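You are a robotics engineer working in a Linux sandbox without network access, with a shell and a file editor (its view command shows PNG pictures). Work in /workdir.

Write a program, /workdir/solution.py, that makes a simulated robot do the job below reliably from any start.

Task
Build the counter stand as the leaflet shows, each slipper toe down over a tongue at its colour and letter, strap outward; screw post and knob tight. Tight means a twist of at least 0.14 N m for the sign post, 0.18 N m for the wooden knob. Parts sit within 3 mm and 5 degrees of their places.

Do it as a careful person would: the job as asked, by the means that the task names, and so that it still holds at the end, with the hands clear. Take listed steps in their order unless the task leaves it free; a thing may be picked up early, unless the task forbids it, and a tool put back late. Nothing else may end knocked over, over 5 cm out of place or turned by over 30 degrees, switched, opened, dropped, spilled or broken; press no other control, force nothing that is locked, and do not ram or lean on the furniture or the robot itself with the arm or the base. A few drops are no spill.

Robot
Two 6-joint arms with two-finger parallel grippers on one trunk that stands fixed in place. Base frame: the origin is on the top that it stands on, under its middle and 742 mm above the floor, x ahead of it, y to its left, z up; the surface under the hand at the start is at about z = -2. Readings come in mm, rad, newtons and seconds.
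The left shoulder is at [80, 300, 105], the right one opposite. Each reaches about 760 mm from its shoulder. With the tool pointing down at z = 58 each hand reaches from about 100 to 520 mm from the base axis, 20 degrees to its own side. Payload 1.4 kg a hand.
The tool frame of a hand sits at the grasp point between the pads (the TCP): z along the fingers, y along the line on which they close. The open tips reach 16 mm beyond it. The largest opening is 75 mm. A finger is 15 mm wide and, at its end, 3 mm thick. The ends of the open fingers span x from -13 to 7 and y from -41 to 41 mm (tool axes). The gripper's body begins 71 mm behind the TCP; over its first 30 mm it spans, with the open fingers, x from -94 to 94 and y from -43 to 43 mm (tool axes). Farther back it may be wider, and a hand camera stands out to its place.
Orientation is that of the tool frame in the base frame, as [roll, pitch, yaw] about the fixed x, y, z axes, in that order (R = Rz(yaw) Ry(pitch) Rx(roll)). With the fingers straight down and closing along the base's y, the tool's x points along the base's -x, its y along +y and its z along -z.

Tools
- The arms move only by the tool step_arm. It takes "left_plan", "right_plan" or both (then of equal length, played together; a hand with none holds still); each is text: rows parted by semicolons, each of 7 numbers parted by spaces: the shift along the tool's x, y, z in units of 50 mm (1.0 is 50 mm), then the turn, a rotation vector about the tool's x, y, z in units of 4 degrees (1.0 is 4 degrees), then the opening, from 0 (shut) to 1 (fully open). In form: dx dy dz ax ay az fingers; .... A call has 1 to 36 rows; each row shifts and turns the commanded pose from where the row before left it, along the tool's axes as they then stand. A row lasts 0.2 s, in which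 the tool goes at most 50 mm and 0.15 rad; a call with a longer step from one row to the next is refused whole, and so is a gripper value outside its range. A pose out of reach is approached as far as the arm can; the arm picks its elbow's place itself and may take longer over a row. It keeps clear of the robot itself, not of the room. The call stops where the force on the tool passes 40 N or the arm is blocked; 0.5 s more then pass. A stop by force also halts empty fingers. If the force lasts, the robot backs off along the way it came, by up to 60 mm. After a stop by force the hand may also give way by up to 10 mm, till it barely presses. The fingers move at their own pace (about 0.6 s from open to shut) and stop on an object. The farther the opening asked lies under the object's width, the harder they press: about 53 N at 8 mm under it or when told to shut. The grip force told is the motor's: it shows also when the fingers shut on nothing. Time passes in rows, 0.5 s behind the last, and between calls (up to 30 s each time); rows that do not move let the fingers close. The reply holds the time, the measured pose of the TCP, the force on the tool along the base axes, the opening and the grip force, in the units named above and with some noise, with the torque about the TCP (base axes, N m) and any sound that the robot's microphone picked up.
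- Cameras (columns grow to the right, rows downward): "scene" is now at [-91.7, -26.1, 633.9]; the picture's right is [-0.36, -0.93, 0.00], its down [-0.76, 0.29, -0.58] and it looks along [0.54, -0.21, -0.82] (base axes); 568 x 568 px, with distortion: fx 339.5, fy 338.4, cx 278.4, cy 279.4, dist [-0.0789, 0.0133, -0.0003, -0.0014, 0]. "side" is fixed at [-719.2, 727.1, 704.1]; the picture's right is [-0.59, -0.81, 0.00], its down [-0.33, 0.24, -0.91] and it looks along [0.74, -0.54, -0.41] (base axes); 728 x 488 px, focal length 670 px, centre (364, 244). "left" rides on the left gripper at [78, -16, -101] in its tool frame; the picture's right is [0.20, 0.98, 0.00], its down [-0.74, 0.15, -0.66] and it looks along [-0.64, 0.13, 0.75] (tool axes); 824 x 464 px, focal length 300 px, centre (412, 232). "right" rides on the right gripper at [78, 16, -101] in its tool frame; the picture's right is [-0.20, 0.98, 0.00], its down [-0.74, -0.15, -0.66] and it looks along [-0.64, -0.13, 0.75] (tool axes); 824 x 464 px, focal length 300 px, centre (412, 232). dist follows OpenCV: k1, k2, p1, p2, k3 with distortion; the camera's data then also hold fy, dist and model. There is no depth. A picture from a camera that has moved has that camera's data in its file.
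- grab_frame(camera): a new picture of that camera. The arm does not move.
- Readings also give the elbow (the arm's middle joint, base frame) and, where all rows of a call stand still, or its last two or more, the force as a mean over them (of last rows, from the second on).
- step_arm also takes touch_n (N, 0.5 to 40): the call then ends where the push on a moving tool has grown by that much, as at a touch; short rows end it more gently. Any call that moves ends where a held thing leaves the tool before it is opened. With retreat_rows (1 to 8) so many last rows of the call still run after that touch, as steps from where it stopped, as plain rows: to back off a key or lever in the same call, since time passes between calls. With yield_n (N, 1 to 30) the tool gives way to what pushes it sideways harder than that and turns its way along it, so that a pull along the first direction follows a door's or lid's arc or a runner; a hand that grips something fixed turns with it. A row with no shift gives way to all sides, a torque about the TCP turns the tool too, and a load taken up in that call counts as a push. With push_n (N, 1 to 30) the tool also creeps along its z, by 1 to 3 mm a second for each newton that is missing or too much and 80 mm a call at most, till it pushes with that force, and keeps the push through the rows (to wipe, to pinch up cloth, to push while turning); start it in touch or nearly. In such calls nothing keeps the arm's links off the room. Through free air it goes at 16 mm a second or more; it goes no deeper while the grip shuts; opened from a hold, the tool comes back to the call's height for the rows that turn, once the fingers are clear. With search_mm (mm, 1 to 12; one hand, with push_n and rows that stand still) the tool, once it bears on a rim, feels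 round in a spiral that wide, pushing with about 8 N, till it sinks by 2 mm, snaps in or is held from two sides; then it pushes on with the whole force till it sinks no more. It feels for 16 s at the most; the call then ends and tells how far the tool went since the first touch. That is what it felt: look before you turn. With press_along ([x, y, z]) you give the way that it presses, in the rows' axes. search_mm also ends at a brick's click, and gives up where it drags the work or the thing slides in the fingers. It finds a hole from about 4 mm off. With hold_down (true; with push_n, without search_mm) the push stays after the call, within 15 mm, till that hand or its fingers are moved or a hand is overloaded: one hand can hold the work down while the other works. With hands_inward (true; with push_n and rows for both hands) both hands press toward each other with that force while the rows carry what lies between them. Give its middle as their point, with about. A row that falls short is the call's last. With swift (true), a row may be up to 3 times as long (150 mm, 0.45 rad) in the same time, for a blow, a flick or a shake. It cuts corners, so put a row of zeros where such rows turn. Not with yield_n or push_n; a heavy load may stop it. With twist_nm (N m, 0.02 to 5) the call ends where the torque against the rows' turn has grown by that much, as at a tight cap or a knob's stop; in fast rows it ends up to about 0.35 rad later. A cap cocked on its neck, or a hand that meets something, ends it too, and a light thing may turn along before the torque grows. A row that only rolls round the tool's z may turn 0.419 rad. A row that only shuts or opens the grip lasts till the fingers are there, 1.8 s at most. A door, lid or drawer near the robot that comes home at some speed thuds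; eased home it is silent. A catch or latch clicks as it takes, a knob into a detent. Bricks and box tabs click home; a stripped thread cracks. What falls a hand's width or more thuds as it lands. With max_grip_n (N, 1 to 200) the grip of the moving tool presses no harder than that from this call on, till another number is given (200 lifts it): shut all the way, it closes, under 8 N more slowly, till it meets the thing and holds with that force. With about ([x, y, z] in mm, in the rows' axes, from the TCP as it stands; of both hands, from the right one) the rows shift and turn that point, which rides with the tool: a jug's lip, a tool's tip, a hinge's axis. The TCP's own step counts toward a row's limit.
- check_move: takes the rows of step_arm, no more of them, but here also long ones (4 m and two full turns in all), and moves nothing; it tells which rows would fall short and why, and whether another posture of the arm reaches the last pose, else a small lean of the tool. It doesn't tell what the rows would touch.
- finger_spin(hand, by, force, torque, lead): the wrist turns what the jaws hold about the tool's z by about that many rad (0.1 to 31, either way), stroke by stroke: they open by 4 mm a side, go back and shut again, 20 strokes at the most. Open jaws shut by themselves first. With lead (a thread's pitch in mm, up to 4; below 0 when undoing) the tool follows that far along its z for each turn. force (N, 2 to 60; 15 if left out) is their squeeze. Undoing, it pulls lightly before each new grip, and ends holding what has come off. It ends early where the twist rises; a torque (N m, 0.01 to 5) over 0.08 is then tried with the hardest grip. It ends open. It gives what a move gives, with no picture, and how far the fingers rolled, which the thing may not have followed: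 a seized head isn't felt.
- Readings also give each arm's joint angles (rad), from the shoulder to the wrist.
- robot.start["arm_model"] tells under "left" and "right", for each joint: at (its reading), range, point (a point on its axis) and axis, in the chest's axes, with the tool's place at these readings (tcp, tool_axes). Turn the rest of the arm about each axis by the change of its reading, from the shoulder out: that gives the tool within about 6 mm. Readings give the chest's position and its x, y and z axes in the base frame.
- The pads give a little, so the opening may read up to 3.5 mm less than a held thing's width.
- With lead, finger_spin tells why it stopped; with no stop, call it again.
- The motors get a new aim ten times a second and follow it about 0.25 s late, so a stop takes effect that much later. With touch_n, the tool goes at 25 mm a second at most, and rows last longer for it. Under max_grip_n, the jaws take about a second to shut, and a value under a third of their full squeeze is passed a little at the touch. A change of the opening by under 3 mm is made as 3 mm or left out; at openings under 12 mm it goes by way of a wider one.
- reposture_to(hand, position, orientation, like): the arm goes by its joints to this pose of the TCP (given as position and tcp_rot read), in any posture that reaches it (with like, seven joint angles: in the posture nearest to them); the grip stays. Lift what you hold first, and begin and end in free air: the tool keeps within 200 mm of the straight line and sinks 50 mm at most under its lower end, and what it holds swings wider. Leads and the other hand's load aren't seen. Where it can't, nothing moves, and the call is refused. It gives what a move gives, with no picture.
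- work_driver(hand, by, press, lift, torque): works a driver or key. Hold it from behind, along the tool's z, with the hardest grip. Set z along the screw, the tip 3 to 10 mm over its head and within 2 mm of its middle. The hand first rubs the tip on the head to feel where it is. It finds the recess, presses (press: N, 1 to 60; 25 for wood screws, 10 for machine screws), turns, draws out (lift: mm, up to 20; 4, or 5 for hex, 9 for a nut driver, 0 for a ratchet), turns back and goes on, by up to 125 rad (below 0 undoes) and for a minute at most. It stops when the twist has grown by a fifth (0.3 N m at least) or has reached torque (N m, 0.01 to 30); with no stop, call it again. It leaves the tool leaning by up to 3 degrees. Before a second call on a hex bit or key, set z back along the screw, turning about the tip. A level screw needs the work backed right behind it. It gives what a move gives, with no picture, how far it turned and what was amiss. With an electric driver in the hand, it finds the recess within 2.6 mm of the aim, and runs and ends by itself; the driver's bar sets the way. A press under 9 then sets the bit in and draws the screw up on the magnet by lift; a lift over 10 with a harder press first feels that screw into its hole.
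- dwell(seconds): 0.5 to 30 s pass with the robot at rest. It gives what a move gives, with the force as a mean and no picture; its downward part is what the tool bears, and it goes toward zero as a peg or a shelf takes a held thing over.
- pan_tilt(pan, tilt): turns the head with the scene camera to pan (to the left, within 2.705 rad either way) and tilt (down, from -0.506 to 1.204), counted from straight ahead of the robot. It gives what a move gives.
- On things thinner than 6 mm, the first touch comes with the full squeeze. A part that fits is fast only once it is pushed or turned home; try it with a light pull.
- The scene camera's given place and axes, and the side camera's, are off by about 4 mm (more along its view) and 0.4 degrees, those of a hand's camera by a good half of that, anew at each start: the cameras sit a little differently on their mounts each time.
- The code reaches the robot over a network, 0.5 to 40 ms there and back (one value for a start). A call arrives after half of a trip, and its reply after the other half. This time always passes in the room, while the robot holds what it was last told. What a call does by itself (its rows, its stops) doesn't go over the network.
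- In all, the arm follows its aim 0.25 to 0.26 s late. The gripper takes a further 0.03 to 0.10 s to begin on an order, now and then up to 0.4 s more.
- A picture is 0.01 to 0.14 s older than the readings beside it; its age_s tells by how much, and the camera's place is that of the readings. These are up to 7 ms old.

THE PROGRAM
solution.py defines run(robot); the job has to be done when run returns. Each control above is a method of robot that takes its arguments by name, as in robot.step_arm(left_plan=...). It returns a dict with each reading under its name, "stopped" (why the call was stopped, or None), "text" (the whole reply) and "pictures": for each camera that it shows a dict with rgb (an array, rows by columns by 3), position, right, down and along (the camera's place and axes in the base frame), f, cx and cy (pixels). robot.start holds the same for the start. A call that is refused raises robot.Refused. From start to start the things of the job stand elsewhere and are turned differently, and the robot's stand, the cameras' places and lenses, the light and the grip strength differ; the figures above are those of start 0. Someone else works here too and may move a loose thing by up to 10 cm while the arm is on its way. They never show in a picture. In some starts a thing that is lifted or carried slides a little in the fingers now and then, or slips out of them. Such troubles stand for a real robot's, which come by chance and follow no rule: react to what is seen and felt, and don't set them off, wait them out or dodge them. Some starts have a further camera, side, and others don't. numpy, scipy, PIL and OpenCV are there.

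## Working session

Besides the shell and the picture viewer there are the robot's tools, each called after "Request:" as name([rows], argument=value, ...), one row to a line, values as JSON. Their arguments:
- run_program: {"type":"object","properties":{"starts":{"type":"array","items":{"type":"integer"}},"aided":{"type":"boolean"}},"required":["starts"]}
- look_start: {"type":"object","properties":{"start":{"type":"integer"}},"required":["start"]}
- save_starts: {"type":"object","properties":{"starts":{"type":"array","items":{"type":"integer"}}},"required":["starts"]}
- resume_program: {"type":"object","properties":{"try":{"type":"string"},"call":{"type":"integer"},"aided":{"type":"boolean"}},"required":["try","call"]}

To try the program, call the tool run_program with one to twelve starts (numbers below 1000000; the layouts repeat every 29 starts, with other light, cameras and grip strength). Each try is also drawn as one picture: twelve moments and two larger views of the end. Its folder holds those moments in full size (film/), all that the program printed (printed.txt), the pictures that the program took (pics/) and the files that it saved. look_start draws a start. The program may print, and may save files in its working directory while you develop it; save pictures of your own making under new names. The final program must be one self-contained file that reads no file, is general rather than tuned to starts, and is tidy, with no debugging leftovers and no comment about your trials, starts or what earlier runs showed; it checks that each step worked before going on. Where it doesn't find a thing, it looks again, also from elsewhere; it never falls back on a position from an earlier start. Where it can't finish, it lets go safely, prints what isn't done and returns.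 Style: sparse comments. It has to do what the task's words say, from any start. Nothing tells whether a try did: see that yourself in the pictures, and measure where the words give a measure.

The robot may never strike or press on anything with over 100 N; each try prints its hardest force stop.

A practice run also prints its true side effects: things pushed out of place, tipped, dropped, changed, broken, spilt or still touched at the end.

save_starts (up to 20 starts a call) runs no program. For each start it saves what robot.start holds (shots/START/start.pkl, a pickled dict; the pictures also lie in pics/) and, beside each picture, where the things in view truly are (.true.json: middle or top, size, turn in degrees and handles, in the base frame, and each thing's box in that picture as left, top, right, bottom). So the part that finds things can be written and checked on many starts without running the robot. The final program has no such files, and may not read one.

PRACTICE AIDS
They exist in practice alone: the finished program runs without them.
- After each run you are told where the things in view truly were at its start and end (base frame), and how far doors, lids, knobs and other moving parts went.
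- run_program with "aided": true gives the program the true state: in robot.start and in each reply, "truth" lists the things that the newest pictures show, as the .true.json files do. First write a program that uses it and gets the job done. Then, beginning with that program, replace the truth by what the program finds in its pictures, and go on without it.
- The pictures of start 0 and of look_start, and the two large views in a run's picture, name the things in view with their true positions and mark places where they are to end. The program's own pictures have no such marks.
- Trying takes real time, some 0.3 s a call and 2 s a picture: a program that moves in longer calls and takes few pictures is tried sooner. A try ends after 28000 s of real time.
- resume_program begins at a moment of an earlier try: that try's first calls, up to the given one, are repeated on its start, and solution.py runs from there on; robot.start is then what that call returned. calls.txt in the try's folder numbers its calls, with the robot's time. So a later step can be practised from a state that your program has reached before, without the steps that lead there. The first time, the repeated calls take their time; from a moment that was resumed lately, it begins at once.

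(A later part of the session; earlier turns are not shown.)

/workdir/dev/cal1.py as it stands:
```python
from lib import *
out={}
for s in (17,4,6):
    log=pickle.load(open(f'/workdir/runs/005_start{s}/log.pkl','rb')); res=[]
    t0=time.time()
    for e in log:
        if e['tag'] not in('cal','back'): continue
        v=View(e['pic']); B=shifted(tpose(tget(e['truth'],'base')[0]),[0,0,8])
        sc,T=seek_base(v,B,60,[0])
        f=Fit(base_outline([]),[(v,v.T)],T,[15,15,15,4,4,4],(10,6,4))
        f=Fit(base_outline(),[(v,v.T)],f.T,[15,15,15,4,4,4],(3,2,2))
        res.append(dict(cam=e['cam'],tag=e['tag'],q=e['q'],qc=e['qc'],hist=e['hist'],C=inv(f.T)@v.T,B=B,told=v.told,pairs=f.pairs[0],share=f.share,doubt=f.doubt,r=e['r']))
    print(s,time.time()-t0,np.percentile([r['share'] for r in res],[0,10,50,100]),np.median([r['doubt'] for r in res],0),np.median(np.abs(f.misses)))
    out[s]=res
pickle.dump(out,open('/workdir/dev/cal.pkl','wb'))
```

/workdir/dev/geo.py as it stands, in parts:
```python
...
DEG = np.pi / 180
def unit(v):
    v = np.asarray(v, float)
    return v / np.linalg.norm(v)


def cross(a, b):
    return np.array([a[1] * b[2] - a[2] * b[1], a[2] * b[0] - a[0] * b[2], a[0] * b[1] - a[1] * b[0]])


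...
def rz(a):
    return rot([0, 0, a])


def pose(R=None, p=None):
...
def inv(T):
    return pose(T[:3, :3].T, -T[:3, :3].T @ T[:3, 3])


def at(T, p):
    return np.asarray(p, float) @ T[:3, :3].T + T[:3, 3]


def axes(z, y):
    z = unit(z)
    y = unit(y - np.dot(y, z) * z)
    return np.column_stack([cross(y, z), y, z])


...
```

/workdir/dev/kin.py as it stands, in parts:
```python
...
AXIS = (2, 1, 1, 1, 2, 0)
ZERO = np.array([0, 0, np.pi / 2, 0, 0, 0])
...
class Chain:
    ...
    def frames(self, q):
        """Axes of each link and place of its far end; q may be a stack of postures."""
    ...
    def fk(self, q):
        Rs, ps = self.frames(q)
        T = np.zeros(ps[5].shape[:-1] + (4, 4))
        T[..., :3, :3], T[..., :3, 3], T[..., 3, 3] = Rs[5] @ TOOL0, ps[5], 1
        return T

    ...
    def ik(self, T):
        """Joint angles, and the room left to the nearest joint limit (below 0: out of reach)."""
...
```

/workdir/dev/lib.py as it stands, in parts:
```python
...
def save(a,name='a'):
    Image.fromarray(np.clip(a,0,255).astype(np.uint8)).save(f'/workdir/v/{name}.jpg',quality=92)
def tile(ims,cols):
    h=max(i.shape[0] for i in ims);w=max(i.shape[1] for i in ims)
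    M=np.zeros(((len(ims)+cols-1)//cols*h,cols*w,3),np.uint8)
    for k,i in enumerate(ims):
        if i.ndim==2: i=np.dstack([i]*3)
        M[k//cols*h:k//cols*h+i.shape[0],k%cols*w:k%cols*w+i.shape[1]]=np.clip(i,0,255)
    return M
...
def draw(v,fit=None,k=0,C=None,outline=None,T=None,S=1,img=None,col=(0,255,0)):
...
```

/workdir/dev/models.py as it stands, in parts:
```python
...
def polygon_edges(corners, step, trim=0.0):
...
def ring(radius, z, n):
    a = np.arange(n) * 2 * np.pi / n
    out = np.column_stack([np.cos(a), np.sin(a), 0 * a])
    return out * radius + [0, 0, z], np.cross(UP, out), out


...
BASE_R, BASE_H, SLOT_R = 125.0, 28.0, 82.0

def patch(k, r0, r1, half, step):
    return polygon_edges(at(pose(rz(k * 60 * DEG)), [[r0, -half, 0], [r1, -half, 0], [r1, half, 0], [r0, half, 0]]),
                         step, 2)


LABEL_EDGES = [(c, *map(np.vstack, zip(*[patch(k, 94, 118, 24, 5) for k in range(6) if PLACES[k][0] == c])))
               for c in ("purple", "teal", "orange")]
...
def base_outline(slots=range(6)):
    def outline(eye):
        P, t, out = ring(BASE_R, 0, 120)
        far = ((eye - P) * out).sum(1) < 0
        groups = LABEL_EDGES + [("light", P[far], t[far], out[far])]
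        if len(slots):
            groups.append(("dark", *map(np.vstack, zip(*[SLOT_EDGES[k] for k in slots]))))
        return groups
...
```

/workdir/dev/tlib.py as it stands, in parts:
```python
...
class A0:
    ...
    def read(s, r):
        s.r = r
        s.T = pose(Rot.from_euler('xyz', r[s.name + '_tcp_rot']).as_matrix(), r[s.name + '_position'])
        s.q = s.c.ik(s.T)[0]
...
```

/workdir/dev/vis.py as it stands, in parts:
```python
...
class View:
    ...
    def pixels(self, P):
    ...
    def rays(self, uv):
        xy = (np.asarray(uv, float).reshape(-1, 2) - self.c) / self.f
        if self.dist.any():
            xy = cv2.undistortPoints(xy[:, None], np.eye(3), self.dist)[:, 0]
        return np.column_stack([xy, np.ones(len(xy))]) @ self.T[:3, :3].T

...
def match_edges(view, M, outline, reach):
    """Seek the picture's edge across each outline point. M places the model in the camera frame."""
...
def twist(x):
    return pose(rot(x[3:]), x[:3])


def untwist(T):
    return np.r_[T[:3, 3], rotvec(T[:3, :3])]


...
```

```bash
cd /workdir; python3 - <<'E'
s=open('dev/models.py').read()
s=s.replace('''def patch(k, r0, r1, half, step):
    return polygon_edges(at(pose(rz(k * 60 * DEG)), [[r0, -half, 0], [r1, -half, 0], [r1, half, 0], [r0, half, 0]]),''','''def patch(k, r0, r1, half, step, z=0.0):
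    return polygon_edges(at(pose(rz(k * 60 * DEG)), [[r0, -half, z], [r1, -half, z], [r1, half, z], [r0, half, z]]),''').replace("patch(k, 94, 118, 24, 5)","patch(k, 94, 118, 24, 5, 0.3)").replace("ring(BASE_R, 0, 120)","ring(BASE_R - 0.15, 0, 120)")
open('dev/models.py','w').write(s)
E
python3 dev/cal1.py
cat > dev/cal3.py <<'E'
from lib import *
out=pickle.load(open('/workdir/dev/cal.pkl','rb'))
np.set_printoptions(precision=1)
def grav(c,q):
    Rs,ps=c.frames(q); roots=[c.foot]+ps[:5]
    ms=[(1,1.47,ps[1]+Rs[1]@[0,0,-132]),(2,.98,ps[2]+Rs[2]@[-125,0,-6]),(3,.47,ps[3]+Rs[3]@[-20,0,55]),(4,.4,ps[4]+Rs[4]@[35,0,0]),(5,.7,ps[4]+Rs[5]@[80,0,-3])]
    return np.array([sum(cross(p-roots[j],[0,0,-9.81*m])@Rs[j][:,AXIS[j]] for k,m,p in ms if k>=j)/1000 for j in range(6)])
if __name__=='__main__':
 for s,res in out.items():
  for cam in('left','right'):
    c=Chain(cam)
    R=[r for r in res if r['cam']==cam and r['share']>.6]
    bk=[]
    for a,b in zip(R,R[1:]):
        if a['tag']==b['tag']=='back':
            A,B_=(r['B']@r['C']@inv(r['told'])@c.fk(r['q']) for r in(a,b))
            bk.append(np.r_[(c.ik(A)[0]-c.ik(B_)[0]-(a['q']-b['q'])),a['q']-b['q']]*1000)
    print(s,cam,'back'); print(np.array(bk)[:4])
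    M0=np.mean([inv(c.fk(r['q']))@r['told'] for r in R],0)
    G=np.array([grav(c,r['q']) for r in R]); Q=np.array([r['q'] for r in R])
    for name,feats in [('off',[np.ones_like(Q)]),('sag',[np.ones_like(Q),G]),('play',[np.ones_like(Q),G,np.tanh(G/.05)]),('gain',[np.ones_like(Q),G,np.tanh(G/.05),Q-ZERO])]:
        F=np.array(feats); n=len(F)*6
        def f(z):
            T=c.fk(Q+(F*z[12:].reshape(-1,1,6)).sum(0)/1000)@M0@twist(z[:6]*[1,1,1,.001,.001,.001])
            W=twist(z[6:12]*[1,1,1,.001,.001,.001])
            return np.r_[np.concatenate([untwist(inv(r['B']@W)@t@inv(r['C']))*[1,1,1,200,200,200] for r,t in zip(R,T)]),z[:6]/[3,3,3,5,5,5]*.3,z[6:12]/[.5,.5,1,.1,.1,6]*.3,z[12:]/100]
        z=optimize.least_squares(f,np.zeros(12+n))
        e=z.fun[:6*len(R)].reshape(-1,6)/[1,1,1,200*DEG,200*DEG,200*DEG]
        print(' ',name,(e.std(0)*10).round(1), *( [z.x[:12],'\n',z.x[12:].reshape(-1,6)] if name=='gain' else []))
E
cd dev; python3 cal3.py
```

```text
17 4.86169171333313 [0.21 0.75 0.98 1.  ] [0.14 0.16 0.27 0.13 0.13 0.1 ] 0.42386001141508367
4 4.983816385269165 [0.6  0.76 0.98 1.  ] [0.16 0.15 0.25 0.14 0.14 0.1 ] 0.11167730480317911
6 4.950188636779785 [0.26 0.74 0.96 0.99] [0.17 0.2  0.28 0.13 0.13 0.11] 0.14039044205748644
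17 left back
[[ 7.1  1.7  1.9 -0.2  1.4  1.1 12.8 23.3 31.1  7.6 10.2 15.2]
 [ 4.2  2.  -0.6  2.7  2.  -1.4  9.7  0.3 27.1  2.  12.  20. ]
 [ 6.9 -0.2  1.9 -1.5  0.1  3.3 12.2 15.7 19.1 18.1 11.  10.3]
 [ 2.7  3.4  0.5 -0.2  4.3  0.8  8.9 17.7 20.  12.5  5.2 14.3]]
  off [ 9.6 10.4  9.3  1.4  2.3  2.1]
  sag [ 9.1 10.2  8.1  1.4  2.2  2.1]
  play [ 9.  10.   7.9  1.3  2.1  2.1]
  gain [8.7 9.7 7.4 1.3 1.7 2.4] [-0.9  1.8 -2.1  0.8  3.8  4.2  4.8  9.5  0.5 -0.6 -0.3 -9.2] 
 [[-12.3 -11.6  16.9 -52.   -9.3  12.7]
 [  0.    0.2  -5.    6.3   8.    1.5]
 [ -0.    1.4  16.9   0.3   1.6  12.1]
 [  1.6   2.1  -2.8  -1.5   8.    1.5]]
17 right back
[[  5.7   1.7   2.1   0.2   2.8   1.2   8.   41.3  13.   35.9  14.1  14. ]
 [  6.5   1.6   0.9  -2.9   0.1   2.7   7.2  18.7  12.5  33.2  12.8 -12.8]
 [  5.2   1.7  -0.2   0.7   0.9   1.    8.   32.9  10.8  25.3  14.4   8. ]
 [  6.6   5.   -1.8   4.    0.4   3.5   5.   33.8  20.4  15.3  18.4  10.6]]
  off [11.8 14.5  9.9  1.2  1.9  2.8]
  sag [10.5 13.1  9.3  1.8  1.2  2.4]
  play [10.5 13.   9.4  1.8  1.3  2.4]
  gain [10.  12.9  9.2  1.7  1.3  2.4] [-0.  -2.  -2.7  1.4  0.1  1.6 -0.7  0.4  1.4 -0.6  0.3 -5. ] 
 [[-21.7  -4.    8.9   6.4  42.2  44.4]
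 [  0.    1.3  -0.7   3.4  26.2   3.7]
 [ -0.   -4.    8.9   6.4   1.1  10.1]
 [ -0.4  -6.7  -2.1  -0.8   8.5   0.6]]
4 left back
[[ 5.   1.9  1.9 -0.2  2.2  1.4  7.4 30.5  8.8 27.  14.7 11.3]
 [ 4.8  2.2  0.6 -1.3  1.9  1.   7.1 33.7 15.1 25.1 15.  16.9]
 [ 4.6  3.7 -1.8  2.   2.   0.   9.3 31.5 20.3 23.   8.5 20. ]
 [ 5.6  0.3  2.8 -1.2  1.   2.1  6.6 25.9 24.6 16.  11.9  9.8]]
  off [ 8.4 11.   7.8  1.2  1.4  1.8]
  sag [8.5 9.7 7.2 0.8 1.  1.7]
  play [8.6 9.7 7.1 0.8 1.  1.6]
  gain [8.6 9.4 6.9 0.9 1.  1.6] [-1.2  1.1  2.8 -1.8 -0.4 -0.9 -1.5 -1.4  2.5 -0.4 -0.2 15. ] 
 [[ 11.   -0.   -7.1  19.8   2.6 -26.8]
 [ -0.   -0.1   1.6   3.5  -0.6   0.6]
 [ -0.   -0.   -7.1  19.9   0.9   6. ]
 [ -0.2   2.3  -4.   -3.8  -2.6   0.5]]
4 right back
[[  6.7   1.5   0.5  -0.6   0.8   1.    6.4  33.1  -7.9  34.2  13.1 -20.1]
 [  7.3   1.2  -0.9  -1.   -1.    2.8   9.7  14.5  21.1   8.7  15.7   9.6]
 [  7.2   2.    0.2   1.3   1.1   1.8   8.   23.7  20.4   9.9  16.2   6.1]
 [  0.    8.4   0.6   1.    3.5   0.4   2.9   0.8  28.9  15.6  11.   11.2]]
  off [11.6  9.5 11.5  2.7  3.2  2.6]
  sag [10.9  9.3 11.2  2.2  2.9  2.6]
  play [10.8  9.3 10.4  2.2  2.8  2.4]
  gain [10.   9.4  9.9  2.1  2.6  2.8] [ 0.1  0.  -4.4  2.8 -3.7 -2.3  1.3 -1.9 -0.9 -0.8  0.4  3.3] 
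 [[ -7.    1.4   7.2  -3.3  -1.3  29.1]
 [ -0.   -0.7  -1.    9.7 -10.   -6.4]
 [ -0.    0.3   7.2  -0.4   3.3  -3.3]
 [  0.4   9.2  -1.7   2.5   0.9   3.3]]
6 left back
[[ 7.3  0.9 -0.1  1.4 -2.1  0.4 13.1 15.2 23.2 21.8  3.6 13.5]
 [ 5.2  2.2 -1.3  2.2  0.   1.4  5.6 19.4 25.4 12.3 12.6 12.3]
 [ 5.7  1.4  2.2 -1.2  0.8  1.1  5.7 24.1 27.4 11.2 18.4  7.6]
 [ 3.6  2.   0.5  6.  -0.1 -2.1  9.3 16.5 22.8 19.4 17.7 15. ]]
  off [12.7 23.3 12.2  1.6  1.9  2.4]
  sag [11.4 22.  10.8  2.2  1.8  2.4]
  play [11.  21.5 11.5  2.1  1.8  2.3]
  gain [11.4 20.8 11.5  2.   1.8  2.6] [ -5.9   3.1  -2.1   2.2  -1.7   0.7   5.8  10.5  -3.2  -0.7  -0.4 -28.2] 
 [[ -8.2 -13.9  29.1 -25.8 -31.6 -13.3]
 [  0.   -0.4  -5.3   6.1   0.1  -2.4]
 [ -0.    0.6  29.1 -62.4   2.8   8.4]
 [  2.7   6.4  -6.6  -3.1   1.6   0.5]]
6 right back
[[  5.2  -1.    4.9  -3.8   0.9   3.3   9.7  32.2  17.8  18.1  13.8  13.7]
 [  4.1   1.9  -0.1   3.2   3.1  -1.7   3.6  21.3  32.9 -13.2  16.6  26. ]
 [  5.5   1.6   1.7  -0.8   1.    1.5   6.4   6.1  25.2  17.2  14.5  13.2]
 [  5.9   1.7   0.6  -0.3   0.2   1.5  11.   25.8  20.7   8.4  10.6  15.4]]
  off [ 9.4 11.6  8.   1.4  1.5  1.8]
  sag [ 8.4 10.5  6.4  1.3  0.9  1.7]
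  play [ 8.3 10.5  6.4  1.2  0.9  1.7]
  gain [ 8.1 10.4  6.3  1.3  0.9  1.6] [-0.8  1.7  4.3 -1.   5.   3.3  1.1 -0.7 -0.9 -0.4  0.2  7.6] 
 [[ 14.3  -3.5   2.4 -60.3 -20.4 -42.3]
 [  0.    1.1  -0.3   5.6  10.3  -1.3]
 [ -0.   -3.5   2.4  47.3   0.8  -0.2]
 [ -1.8  -5.2  -2.1  -0.3   1.5  -0.2]]
```

```bash
cd /workdir/dev; cat > cal4.py <<'E'
from lib import *
from cal3 import grav,out
def play(hist,w):
    y=hist[0].copy()
    for h in hist: y=np.clip(y,h-w,h+w)
    return (y-hist[-1])/w
np.set_printoptions(precision=1)
for s,res in out.items():
  for cam in('left','right'):
    c=Chain(cam)
    R=[r for r in res if r['cam']==cam and r['share']>.6]
    M0=np.mean([inv(c.fk(r['q']))@r['told'] for r in R],0)
    G=np.array([grav(c,r['q']) for r in R]); Q=np.array([r['q'] for r in R]); E=np.array([r['q']-r['qc'] for r in R])
    Qj=np.array([np.array(r['r'][cam+'_joint angles'])[[0,1,3,4,5,6]] for r in R]); Qj[:,4]-=np.pi/2; Qj*=[c.side,1,1,1,-c.side,c.side]
    Qp=np.array([c.ik(r['told']@inv(M0))[0] for r in R])
    Hs=np.array([play(r['hist'],np.array([.008,.015,.015,.015,.01,.01])) for r in R])
    print(s,cam,'q noise',(Q-Qj).std(0)*1000,(Qp-Qj).std(0)*1000,(Qp-Q).std(0)*1000)
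    print('  lag fit',*[np.r_[np.linalg.lstsq(A:=np.c_[Hs[:,j],G[:,j],np.ones(len(R))],E[:,j]*1000,rcond=1e-6)[0],(A@np.linalg.lstsq(A,E[:,j],rcond=1e-6)[0]-E[:,j]).std()*1000] for j in range(6)])
    Q=(Q+Qp)/2
    one=np.ones_like(Q)
    for name,feats in [('off+h',[one,Hs]),('sag',[one,Hs,G]),('play',[one,Hs,G,np.tanh(G/.05)*[0,1,0,0,1,1]]),('gain',[one,Hs,G,np.tanh(G/.05)*[0,1,0,0,1,1],Q-ZERO])]:
        F=np.array(feats); n=len(F)*6
        def f(z):
            T=c.fk(Q+(F*z[12:].reshape(-1,1,6)).sum(0)/1000)@M0@twist(z[:6]*[1,1,1,.001,.001,.001])
            W=twist(z[6:12]*[1,1,1,.001,.001,.001])
            return np.r_[np.concatenate([untwist(inv(r['B']@W)@t@inv(r['C']))*[1,1,1,200,200,200] for r,t in zip(R,T)]),z[:6]/[3,3,3,5,5,5]*.3,z[6:12]/[2,2,2,.1,.1,20]*.3,z[12:]/100]
        z=optimize.least_squares(f,np.zeros(12+n))
        e=z.fun[:6*len(R)].reshape(-1,6)/[1,1,1,200*DEG,200*DEG,200*DEG]
        print(' ',name,(e.std(0)*10).round(1), *( [z.x[:12],'\n',z.x[12:].reshape(-1,6)] if name=='play' else []))
E
python3 cal4.py
```

```text
17 left q noise [0.9 1.  1.1 1.3 1.1 1.5] [0.9 1.2 0.8 1.3 0.8 1.4] [1.  1.  1.2 1.7 1.1 1.8]
  lag fit [ 3.6  0.  -7.6  4. ] [ 3.2 -1.1  1.6 15.5] [11.2  7.9 13.4  9.6] [  8.7  -2.4 -51.3  12. ] [7.2 4.1 6.2 3.9] [  5.9 199.8  -8.    5.5]
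  off+h [6.8 9.5 8.  1.3 2.3 1.8]
  sag [6.5 8.9 7.4 1.2 2.2 1.8]
  play [6.1 8.6 7.2 1.2 2.1 1.8] [-1.2  1.2 -1.4  0.6  3.7  4.2  5.4 11.1  0.7 -0.6 -0.3 -8. ] 
 [[-11.7  -7.9  12.2 -50.5  -8.6  13.2]
 [  2.5   0.    0.2  -0.1   1.1   0.7]
 [ -0.    0.5  -2.9   5.7  -5.8   2. ]
 [  0.    2.1  -0.   -0.    1.6   5.4]]
  gain [5.6 8.4 6.8 1.2 1.6 2.1]
17 right q noise [0.8 0.9 1.3 1.8 0.8 1.5] [0.8 0.9 1.3 1.7 0.8 1.1] [0.6 1.  1.7 2.6 1.  1.8]
  lag fit [3.6 0.  0.8 2.6] [ 13.9 -10.1  86.2  20.2] [27.  -4.6 95.1 37.2] [ 13.5  11.  -84.4  18.3] [ 7.6  5.7 -3.9  3.5] [  6.1 105.6  -0.4   5.4]
  off+h [6.4 8.7 9.1 1.3 1.7 2.3]
  sag [5.9 7.1 8.5 1.6 1.2 1.8]
  play [5.7 7.2 8.5 1.7 1.2 1.8] [-0.2 -2.4 -2.   1.4 -0.1  1.5 -2.1  1.2  0.5 -0.6  0.4 -4.9] 
 [[-21.7   0.3   6.2   9.5  42.7  44.1]
 [  2.7   0.7   0.7   0.2   0.8  -0.5]
 [  0.    0.6   0.5   4.6   8.5   2.6]
 [  0.    0.3   0.   -0.    1.1   3.9]]
  gain [5.3 7.2 8.3 1.4 1.1 1.8]
4 left q noise [0.5 1.3 2.2 1.8 1.1 1.1] [0.6 1.3 1.7 1.5 0.8 0.7] [0.5 1.4 2.5 2.2 1.1 1. ]
  lag fit [ 3.8  0.  -8.4  2.8] [14.5 -1.8  8.7  7.8] [ 10.6 -21.7 155.3  14.7] [ 14.    4.7 -24.8  12. ] [  6.6   1.5 -16.6   4.2] [  8.5 -78.6  -7.1   6.4]
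  off+h [4.4 5.4 5.7 1.  1.3 1.3]
  sag [4.4 4.5 5.2 0.7 0.9 1.1]
  play [4.4 3.8 4.7 0.7 0.9 1. ] [-1.2  1.6  1.9 -2.  -0.4 -0.8 -1.5 -1.6  2.9 -0.3 -0.2 13.9] 
 [[ 11.1  -1.2  -2.3  33.6   2.3 -25.7]
 [  2.5   0.9   0.4   0.4   0.7   0.6]
 [  0.    0.5  -0.6   6.2  -0.    1.1]
 [ -0.   -1.2  -0.    0.    2.3   1.9]]
  gain [4.3 3.9 4.6 0.8 0.7 0.9]
4 right q noise [0.9 1.3 1.5 3.2 0.9 2.6] [1.  1.4 1.3 2.2 0.8 1.9] [0.8 1.7 1.7 3.9 0.8 3. ]
  lag fit [4.1 0.  4.  6.1] [15.5  2.9 -5.3 18.4] [ 13.3  12.7 -18.1   9.7] [  3.6   2.9 -66.7  20.6] [ 7.8 -2.2 -4.3  5.5] [   7.5 -375.8   11.2   10.9]
  off+h [ 9.5  7.7 11.   2.7  3.3  2.2]
  sag [ 8.4  7.7 10.8  2.2  2.8  2.3]
  play [ 8.   7.7 10.   2.3  2.8  2.1] [ 0.   0.  -4.5  2.5 -3.4 -2.   1.1 -1.8 -0.4 -0.9  0.4  3.1] 
 [[ -6.6  -7.1   6.4   1.6  -1.   29.2]
 [  2.5   1.4   0.8  -0.5   1.1  -0.7]
 [ -0.    0.8  -0.2   7.7 -13.3  -3.9]
 [ -0.    2.7   0.    0.    3.4 -13.1]]
  gain [7.3 7.6 9.4 2.1 2.5 2.2]
6 left q noise [0.8 1.8 1.5 2.2 1.1 2.8] [0.9 1.  0.9 2.  1.  2.4] [1.  1.5 1.3 2.3 1.1 2.4]
  lag fit [2.7 0.  8.1 8.4] [ 2.1  0.  -5.3 42.6] [14.2 11.8 42.2 21.6] [   9.7  -10.2 -102.    34.5] [ 10.3  -3.8 -14.4  10. ] [ 11.  179.8  21.1  24.1]
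  off+h [10.9 23.   9.2  1.3  1.6  2.2]
  sag [10.1 22.2  8.6  1.7  1.6  2.2]
  play [ 9.6 21.6  9.4  1.7  1.5  2. ] [ -6.    1.8  -0.1   2.4  -2.3   0.2   7.4  13.5  -3.7  -0.7  -0.3 -27.1] 
 [[ -9.3 -13.7  24.5 -86.6 -31.  -13.6]
 [  2.2  -0.2   0.    1.    2.1   0.8]
 [  0.    0.6  -2.    3.8  -3.5  -1.5]
 [  0.    2.4   0.    0.    3.8   0.8]]
  gain [ 9.6 20.3  9.6  1.6  1.4  2.4]
6 right q noise [0.7 1.4 1.9 1.9 0.8 1.2] [0.5 0.9 0.9 1.5 0.7 1. ] [0.6 1.4 1.9 2.2 0.9 1.5]
  lag fit [2.5 0.  4.3 3.5] [ 6.8 -8.3 64.4 29.2] [13.5  2.7 66.3 46.1] [  5.7   1.5 -81.5  22.5] [ 7.8 -4.6 11.8  3.7] [  7.  -16.6   4.3   8.5]
  off+h [4.9 6.  6.7 1.2 1.3 1.2]
  sag [3.9 3.6 5.7 1.  0.9 0.8]
  play [3.8 3.6 5.7 1.  0.8 0.8] [-0.9  1.2  4.8 -0.9  5.2  3.5  0.2  0.2 -1.  -0.4  0.3  7.1] 
 [[ 12.4  -0.8  -8.7 -10.8 -21.  -41.9]
 [  2.5   0.8   0.1   0.4   0.6   0.8]
 [ -0.    0.6   1.    4.9   5.5  -0.3]
 [  0.   -0.8   0.   -0.    0.9  -0.4]]
  gain [3.9 3.2 5.7 0.8 0.8 0.7]
```

```bash
cd /workdir/dev; cat > cal5.py <<'E'
from lib import *
from cal3 import grav,out
def play(hist,w):
    y=hist[0].copy()
    for h in hist: y=np.clip(y,h-w,h+w)
    return (y-hist[-1])/w
np.set_printoptions(precision=1)
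for s,res in out.items():
  for cam in('left','right'):
    c=Chain(cam)
    R=[r for r in res if r['cam']==cam]
    Q=np.array([r['q'] for r in R]); TC=c.fk(np.array([r['qc'] for r in R]));G=np.array([grav(c,r['q']) for r in R])
    Hs=np.array([play(r['hist'],np.array([.004,.015,.012,.012,.007,.007])) for r in R])
    def f(z):
        W=pose(p=[400,-300*c.side,120]); W=W@twist(z[:6]*[1,1,1,.001,.001,.001])@inv(W)
        return np.r_[((Q-c.ik(W@TC)[0])*1000-Hs*(z[6:12]+z[18:24]*abs(G))-G*z[12:18]).ravel(),z[12:]*.3]
    z=optimize.least_squares(f,np.zeros(24),loss='soft_l1',f_scale=3)
    e=z.fun[:-12].reshape(-1,6)
    print(s,cam,z.x,e.std(0))
    if s==4 and cam=='left' or s==6: print(np.linalg.norm(e,axis=1).round(0))
E
python3 cal5.py; python3 - <<'E'
import pickle
log=pickle.load(open('/workdir/runs/005_start6/log.pkl','rb'))
ks={}
for e in log:
    for k,v in e['r'].items():
        if k not in log[0]['r']: ks.setdefault(k,[]).append(v)
for k,v in ks.items(): print(k,len(v),v[:3])
E
```

```text
17 left [ -0.7  -0.8 -13.6   2.8  -1.    0.6   4.3   3.    8.2   8.6   7.2   7.4  -0.   -0.    0.3   0.2   0.5   1.5   0.    1.6   0.2   0.6   2.1  -0.5] [3.2 4.9 4.4 6.5 3.7 4.4]
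17 right [ -0.    0.1 -14.9  -4.7  -1.3  -2.7   3.5   6.5   1.    9.7   6.4   6.9   0.   -0.3   0.6   0.    0.2   0.9  -0.    0.9   1.6   1.3   4.6  -0.1] [2.3 3.  4.8 6.2 3.5 4.7]
4 left [ -1.8  -5.4  -9.1 -12.   14.1 -11.8   3.4  10.6   5.6  10.9   7.7   7.8   0.   -0.3   0.2   1.7   1.9   0.9   0.    0.4   0.5   1.4  -1.7  -0.3] [ 1.5  5.3 11.   6.1  2.6  2.9]
[ 6.  4. 23. 22.  6.  7.  9. 31.  9.  8.  2.  6. 11.  6.  3.  6. 15. 13. 13.  5.  5.  7. 12.  5. 23. 12.  8. 10. 10.  6.  7. 11. 33. 19.  6. 11. 24. 11.  8. 12. 33. 20.]
4 right [ -0.3   0.6 -13.7  -0.6  -0.7  -3.1   4.2   2.2   9.4   4.9   7.1   7.6   0.    0.2   0.3  -1.9  -0.   -0.9  -0.    1.8  -0.2   2.9   0.7  -0.7] [ 4.2  4.6  6.4 10.9  3.7  9.8]
6 left [  0.7   1.  -28.2  -5.7   2.8 -10.8   3.7   4.8  10.7   8.   10.4   7.3   0.   -0.   -0.3  -3.4   1.3  -3.4   0.    1.1   0.1   2.8  -3.2  -1.2] [4.7 7.2 6.3 8.4 4.4 6.1]
[16.  8. 12. 17.  8. 12. 16. 11. 29. 23. 30. 16. 21. 11. 13. 16.  9. 27. 14. 11.  8.  8.  7. 13. 25. 16.  8. 12.  7. 10. 11. 11. 16.  5.  6.  7. 19. 33. 27.  7.  6.  5.]
6 right [ -1.4   2.  -21.9   9.1   9.7   9.5   3.2   4.4  -7.5   4.    8.5   7.3   0.   -0.   -1.    5.8  -2.8  -1.6  -0.    1.    2.5   4.2  -1.1  -0.4] [2.7 5.6 9.7 8.7 3.1 3.6]
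[33. 10.  8. 10.  9. 10. 12. 11.  7.  9.  4.  6. 31. 12.  8. 19. 12. 19. 10.  7. 13.  7. 15. 11.  4. 12. 10. 10.  6. 12. 14. 12. 22.  7.  7.  7. 12. 11. 25. 45. 24.  7.]
left_mean force 11 [[0.54, -0.16, 0.7], [0.46, -0.11, 0.94], [-0.56, -0.23, 2.5]]
right_mean force 11 [[-0.27, -0.02, 2.6], [-0.15, -0.06, 2.54], [-0.08, 0.06, 2.41]]
left joints allow a turn about the tool's z of 46 [[0.0, 0.0], [0.0, 0.0], [0.0, 0.0]]
right joints allow a turn about the tool's z of 49 [[0.0, 0.0], [0.0, 0.0], [0.0, 0.0]]
the right forearm leant on something, up to 5 N 1 ['']
```

```bash
cd /workdir
cd dev; python3 - <<'E'
from lib import *
log=pickle.load(open('/workdir/runs/005_start4/log.pkl','rb'))
ims=[]
for e in [e for e in log if e['tag']=='gap'][:2]:
    print(e['cam'],e['gap'])
    im=(np.clip(e['pic']['rgb'][160:464,150:690]/130.,0,1)**.8*255).astype(np.uint8); im=cv2.resize(im,None,fx=2.5,fy=2.5,interpolation=cv2.INTER_CUBIC)
    for x in range(150,690,50): cv2.putText(im,str(x),(int((x-150)*2.5),12),0,.45,(255,0,0)); 
    for y in range(200,464,50): 
        cv2.putText(im,str(y),(0,int((y-160)*2.5)),0,.45,(255,0,0))
        for x in range(150,690,50): cv2.circle(im,(int((x-149.5)*2.5),int((y-159.5)*2.5)),1,(255,0,0),-1)
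    ims.append(im)
save(tile(ims,1))
E
```

```text
left 75.0
right 75.0
```

View /workdir/v/a.jpg

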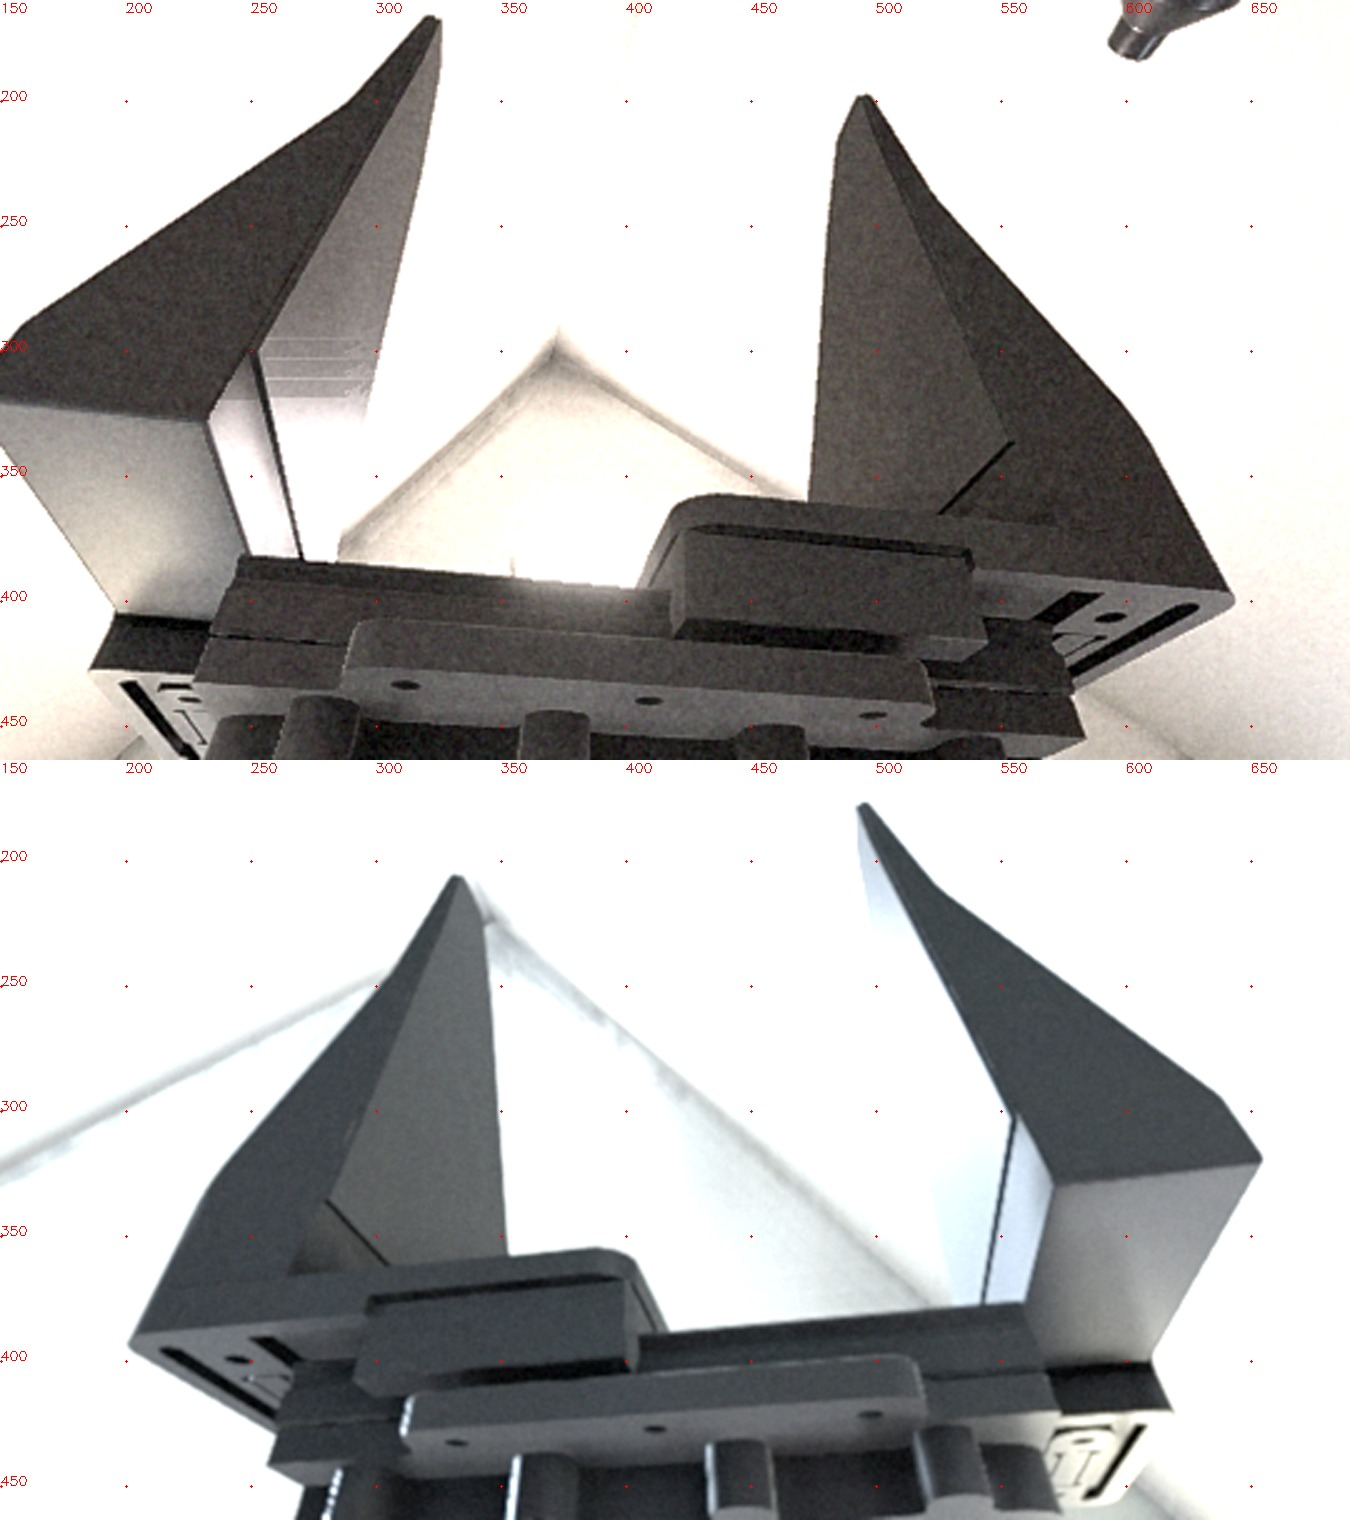

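```bash
cd /workdir/dev; cat > fing.py <<'E'
from lib import *
MIR=np.diag([1,-1,1,1.])
M0=pose(axes([-0.6430,-0.1332,0.7542],np.array([-0.7385,-0.1531,-0.6567])),[78.4,15.5,-100.3])
views=[]  # (group, view, gap)
def mk(pic,cam):
    p=dict(pic)
    if cam=='left': p['rgb']=p['rgb'][:,::-1]
    v=View(p); v.map('dark'); v.hsv=np.zeros((1,1,3)); return v
g=0
for s in (17,4,6):
    log=pickle.load(open(f'/workdir/runs/005_start{s}/log.pkl','rb'))
    for cam in('left','right'):
        for e in log:
            if e['cam']==cam and e['tag']=='gap': views.append((g,mk(e['pic'],cam),e['gap']))
        g+=1
print([x[2] for x in views])
v=views[0][1]; v.T=M0
def bp(uv,k,val):
    d=v.rays(uv)[0]; return M0[:3,3]+d*(val-M0[k,3])/d[k]
for n,uv,y in [('A',(494,177),1),('A',(493,198),1),('A',(529,378),1),('A',(571,329),1),('A',(555,302),1),('A',(560,377),1),('B',(335,206),-1),('B',(344,225),-1),('B',(352,357),-1),('B',(280,336),-1),('B',(304,361),-1)]: print(n,uv,bp(uv,1,y*37.5))
for uv in [(497,177),(524,209),(638,295),(654,320),(331,206),(308,243),(235,328),(202,394)]: print(uv,bp(uv,0,5))
E
python3 fing.py
```

```text
[74.9, 50.2, 25.1, 0.0, 74.9, 50.2, 25.1, 0.0, 75.0, 50.0, 25.0, 0.0, 75.0, 50.0, 25.0, 0.0, 75.1, 50.0, 25.1, 0.0, 75.1, 50.0, 25.1, 0.0]
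A (494, 177) [ 2.85 37.5  16.62]
A (493, 198) [-11.66  37.5   20.78]
A (529, 378) [-57.03  37.5  -46.2 ]
A (571, 329) [ 13.95  37.5  -65.17]
A (555, 302) [ 11.35  37.5  -56.32]
A (560, 377) [ -8.86  37.5  -65.86]
B (335, 206) [  2.78 -37.5   15.66]
B (344, 225) [ -9.47 -37.5   15.88]
B (352, 357) [-44.96 -37.5  -35.51]
B (280, 336) [  8.64 -37.5  -55.16]
B (304, 361) [ -7.18 -37.5  -55.05]
(497, 177) [ 5.   38.07 12.89]
(524, 209) [  5.    42.72 -11.45]
(638, 295) [  5.    59.77 -52.94]
(654, 320) [  5.    59.47 -60.21]
(331, 206) [  5.   -38.04  12.84]
(308, 243) [  5.   -42.79 -11.3 ]
(235, 328) [  5.   -57.73 -47.98]
(202, 394) [  5.   -57.86 -67.91]
```

```bash
cd /workdir/dev; sed -i '/^v=views\[0\]/,$d' fing.py; cat >> fing.py <<'E'
for s in sorted(os.listdir('/workdir/shots')):
    d=pickle.load(open(f'/workdir/shots/{s}/start.pkl','rb'))
    for cam in('left','right'):
        views.append((g,mk(d['pictures'][cam],cam),75.)); g+=1
NG=g
# segments: (a,b,out) y measured from the pad face outward
segs=np.array([[[-14,0,9],[-42,0,-31]], [[3.5,2.5,12],[5.5,5,-9]], [[6,7,-16],[9,18,-45]], [[0,0,16],[-8,0,16]]],float)
outs=np.array([[-1,-1,0.],[0,1,0],[0,1,0],[0,-1,1]])
N=[14,8,14,3]
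def pts(segs,gap):
    P=np.vstack([np.linspace(a,b,n) for (a,b),n in zip(segs,N)])+[0,gap/2,0]
    return np.vstack([P,P*[1,-1,1]])
def outl(segs,gap):
    P=pts(segs,gap); t=np.repeat([unit(b-a) for a,b in segs],N,0); o=np.repeat(outs,N,0); k=np.repeat(range(4),N)
    t=np.vstack([t,t*[1,-1,1]]);o=np.vstack([o,o*[1,-1,1]]); k=np.r_[k,k+4]
    ok=~np.isin(k,[0,3] if 20<gap<60 else [0,3,4,7] if gap<20 else [])
    return lambda eye:[('dark',P[ok],t[ok],o[ok])]
X=np.zeros((NG,6)); sc=np.array([1,1,1,.001,.001,.001])
from scipy.sparse import lil_matrix
for it,reach in enumerate((14,8,4,2.5,2)):
    data=[]
    for gi,v,gap in views:
        P,hit,n,_=match_edges(v,inv(M0@twist(X[gi]*sc)),outl(segs,gap),reach); A=pts(segs,gap)
        data.append(([np.argmin(np.linalg.norm(A-p,axis=1)) for p in P],hit,n))
    s0=segs.copy()
    def f(z):
        S=z[:24].reshape(4,2,3); x=z[24:].reshape(-1,6)
        o=[((v.pixels(at(inv(M0@twist(x[gi]*sc)),pts(S,gap)[i]))-hit)*n).sum(1) for (gi,v,gap),(i,hit,n) in zip(views,data)]
        return np.r_[np.concatenate(o),(x/[1.5,1.5,2.5,3,3,3]).ravel()*.3,(S-s0).ravel()*.03]
    sp=lil_matrix((sum(len(d[0]) for d in data)+6*NG+24,24+6*NG)); r=0
    for (gi,_,_),d in zip(views,data): sp[r:r+len(d[0]),:24]=1; sp[r:r+len(d[0]),24+6*gi:30+6*gi]=1; r+=len(d[0])
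    for k in range(6*NG): sp[r+k,24+k]=1
    for k in range(24): sp[r+6*NG+k,k]=1
    z=np.r_[segs.ravel(),X.ravel()]
    from scipy.optimize._numdiff import approx_derivative
    for k in range(4):
        e=f(z); J=approx_derivative(f,z,method='2-point',sparsity=sp,abs_step=1e-3).toarray(); w=1/(1+(e/(reach*.3))**2); w[r:]=1
        z=z-np.linalg.solve(J.T@(J*w[:,None]),J.T@(w*e))
    segs=z[:24].reshape(4,2,3); X=z[24:].reshape(-1,6); print(reach,r,np.median(abs(e[:r])))
print(segs.reshape(4,6)); print(X[:6]); print(X[6::2].mean(0),X[7::2].mean(0),X[6:].std(0))
E
python3 fing.py
```

```text
[74.9, 50.2, 25.1, 0.0, 74.9, 50.2, 25.1, 0.0, 75.0, 50.0, 25.0, 0.0, 75.0, 50.0, 25.0, 0.0, 75.1, 50.0, 25.1, 0.0, 75.1, 50.0, 25.1, 0.0]
14 5891 0.19050669060712
8 5093 0.2001485258501432
4 2793 0.2529388312117413
2.5 3884 0.15666853484609122
2 3561 0.10278563131502483
[[ -23.59    0.37   -5.01  -57.86    2.52  -44.01]
 [   5.99    2.38   17.1     6.88   13.45  -47.33]
 [   6.54    5.02   -6.62    8.6    51.62 -123.51]
 [  59.09    3.78    6.24   -7.42   -0.27   16.94]]
[[-1.01  0.51  0.3  -0.44  0.81 -2.24]
 [ 0.19 -2.19 -1.49  2.28  2.96  2.  ]
 [-0.32  1.24  3.68 -2.65  1.84  3.33]
 [-0.48 -0.83 -4.52  4.62  4.36  2.01]
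 [ 3.07  0.93  1.11  0.93  5.91  1.26]
 [-0.93  0.73  4.39  1.95 10.2   0.76]]
[0.56 0.18 0.36 0.25 0.32 1.86] [ 0.27 -0.34 -0.79  0.49  2.04  1.2 ] [1.45 1.26 2.96 2.04 2.14 2.19]
```

```bash
cd /workdir/dev; python3 - <<'E'
s=open('fing.py').read()
s=s.replace("(S-s0).ravel()*.03]","(((S-s0)*.03)+((S-s0)*td).sum(2,keepdims=True)*td*30+S*np.array([1,0,0,1])[:,None,None]*[0,3,0]).ravel()]").replace("    s0=segs.copy()\n","    s0=segs.copy(); td=np.array([unit(b-a) for a,b in segs])[:,None]\n")
s+='''
ims=[draw(v,outline=outl(segs,gap),C=M0@twist(X[gi]*sc),T=np.eye(4),S=2)[300:800,350:1300] for gi,v,gap in (views[4],views[7])]
save(tile(ims,1))
v=views[4][1]; v.T=M0@twist(X[1]*sc)
'''
open('fing.py','w').write(s)
E
python3 fing.py
```

```text
[74.9, 50.2, 25.1, 0.0, 74.9, 50.2, 25.1, 0.0, 75.0, 50.0, 25.0, 0.0, 75.0, 50.0, 25.0, 0.0, 75.1, 50.0, 25.1, 0.0, 75.1, 50.0, 25.1, 0.0]
14 5891 0.20883358724599388
8 5877 0.1578879413794374
4 5833 0.1253332515078234
2.5 5815 0.10972819256649075
2 5797 0.10020648601860137
[[-12.57  -0.18   7.96 -43.32   1.15 -30.05]
 [  6.16   2.91  12.26   6.57   6.33  -8.77]
 [  7.27   7.61 -15.7    7.91  19.1  -44.77]
 [ -0.17   0.07  16.19  -7.95  -0.01  13.22]]
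[[-1.23  0.85  0.76  1.32  2.5  -0.37]
 [-0.25 -1.89 -1.05  3.37  6.11  3.44]
 [-0.96  1.64  4.08 -0.21  6.54  4.63]
 [-0.42 -0.45 -3.94  6.69  3.98  4.04]
 [ 2.3   1.32  1.51  3.03 11.34  3.05]
 [-1.36  0.96  4.85  2.89 13.53  2.17]]
[0.49 0.3  0.68 0.21 0.88 4.64] [ 0.23 -0.22 -0.45  0.4   2.43  4.16] [1.41 1.22 2.94 2.1  2.13 2.38]
```

View /workdir/v/a.jpg

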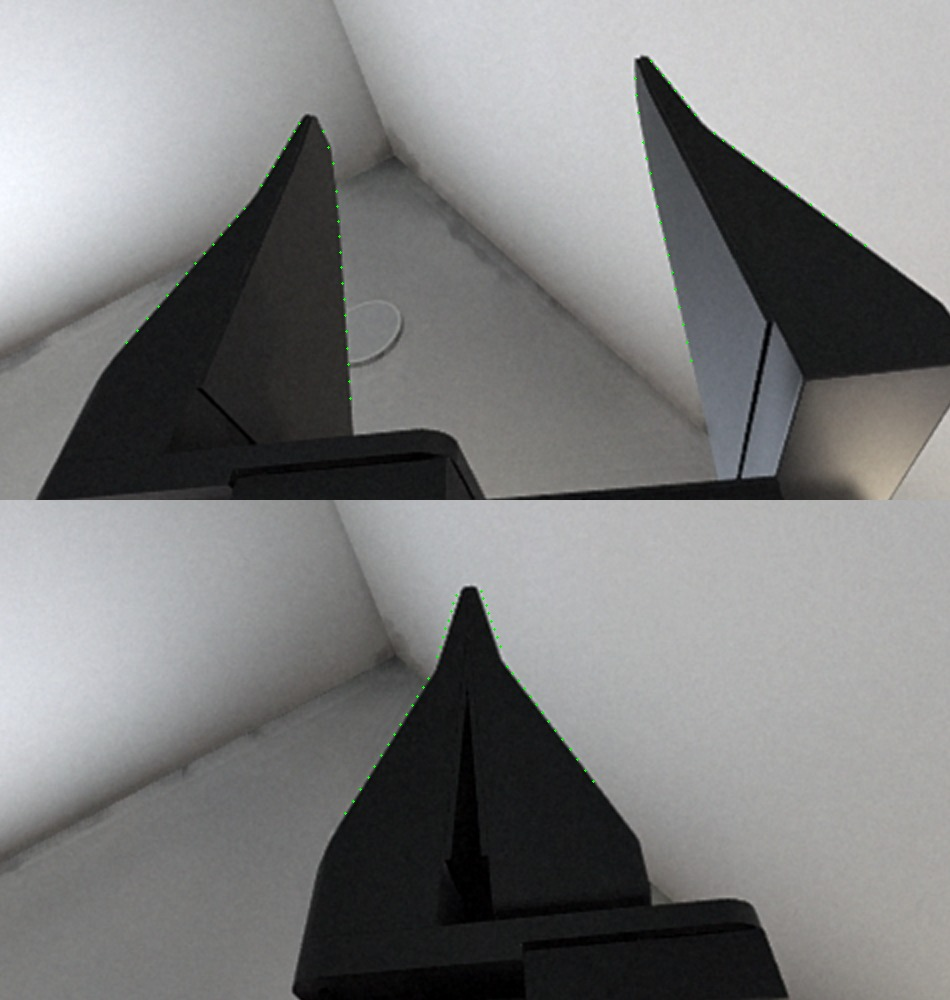

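```bash
cd /workdir/dev; python3 - <<'E'
s=open('fing.py').read()
s=s.replace("X=np.zeros((NG,6));","segs=np.vstack([segs,segs]); X=np.zeros((NG,6)); XP=np.array([[-1.3,.1,.8,0,0,0],[1.2,-.17,-.8,0,0,0]]*(NG//2))*float(sys.argv[1]);")
s=s.replace("""zip(segs,N)])+[0,gap/2,0]
    return np.vstack([P,P*[1,-1,1]])""","""zip(segs,N+N)])+[0,gap/2,0]
    P[len(P)//2:,1]*=-1; return P""").replace("for a,b in segs],N,0)","for a,b in segs[:4]],N,0)")
s=s.replace("24","48").replace("reshape(4,2,3)","reshape(8,2,3)").replace("reshape(4,6)","reshape(8,6)").replace("np.array([1,0,0,1])","np.array([.1,0,0,1]*2)").replace("(x/[1.5,1.5,2.5,3,3,3]).ravel()*.3","((x-XP)/[1.5,1.5,2.5,3,3,3]).ravel()*.6")
s=s.replace("np.isin(k,[0,3] if 20<gap<60 else [0,3,4,7] if gap<20 else [])","np.isin(k,[0,3] if 20<gap<40 else [3] if 20<gap<60 else [0,3,4,7] if gap<20 else [3])")
open('fing.py','w').write(s)
E
python3 fing.py 1 | tail -16
```

```text
2 2460 0.845969978485101
[[-14.16  -0.03   9.13 -42.2    1.28 -30.85]
 [  4.71   3.73  12.1   10.67   4.11  -8.89]
 [  8.03   7.31 -15.67   7.8   19.48 -44.49]
 [  0.     0.    16.    -8.     0.    16.  ]
 [-13.71   0.28   8.83 -41.88   0.88 -31.03]
 [  7.04   2.91  12.44   9.91   3.57  -8.77]
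 [  7.93   7.84 -15.44   8.26  19.63 -44.46]
 [ -0.34  -0.24  14.59  -8.05  -0.2   11.36]]
[[-1.3   0.1   0.8   0.    0.    0.  ]
 [ 1.2  -0.17 -0.8   0.    0.    0.  ]
 [-1.3   0.1   0.8   0.    0.    0.  ]
 [ 1.2  -0.17 -0.8   0.    0.    0.  ]
 [-1.3   0.1   0.8   0.    0.    0.  ]
 [ 1.2  -0.17 -0.8   0.    0.    0.  ]]
[-1.3  0.1  0.8  0.   0.   0. ] [ 1.2  -0.17 -0.8   0.    0.    0.  ] [1.25 0.14 0.8  0.   0.   0.  ]
```

```bash
cd /workdir/dev; sed -i 's/30+6\*gi/54+6*gi/' fing.py; python3 fing.py 1 | tail -16
```

```text
2 5674 0.11481010483502929
[[-13.88  -0.22   8.91 -42.08   0.96 -30.96]
 [  7.68   1.89  12.3    7.73   5.68  -8.7 ]
 [  8.09   7.11 -15.64   8.14  19.2  -44.53]
 [  0.     0.    16.    -8.     0.    16.  ]
 [-13.61   0.79   8.73 -42.55   0.99 -30.61]
 [  8.08   1.44  12.26   8.12   5.25  -8.74]
 [  8.42   6.58 -15.8    8.41  18.73 -44.72]
 [ -0.14   0.16  15.36  -7.79   0.2   12.13]]
[[-0.76  0.52  0.27 -1.19 -2.74 -2.6 ]
 [ 0.28 -2.28 -1.46  0.32  0.34  0.83]
 [-0.38  1.42  3.68 -1.31 -0.05  1.63]
 [ 0.06 -1.04 -4.33  1.95 -1.28  1.16]
 [ 2.89  0.97  1.22  0.91  4.7   0.09]
 [-0.65  0.6   4.43  0.48  6.08  0.02]]
[ 0.21  0.08  0.36 -0.04  0.19 -0.22] [ 0.24 -0.45 -0.76 -0.01 -0.05  0.13] [1.38 1.22 2.91 1.38 1.59 1.96]
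```

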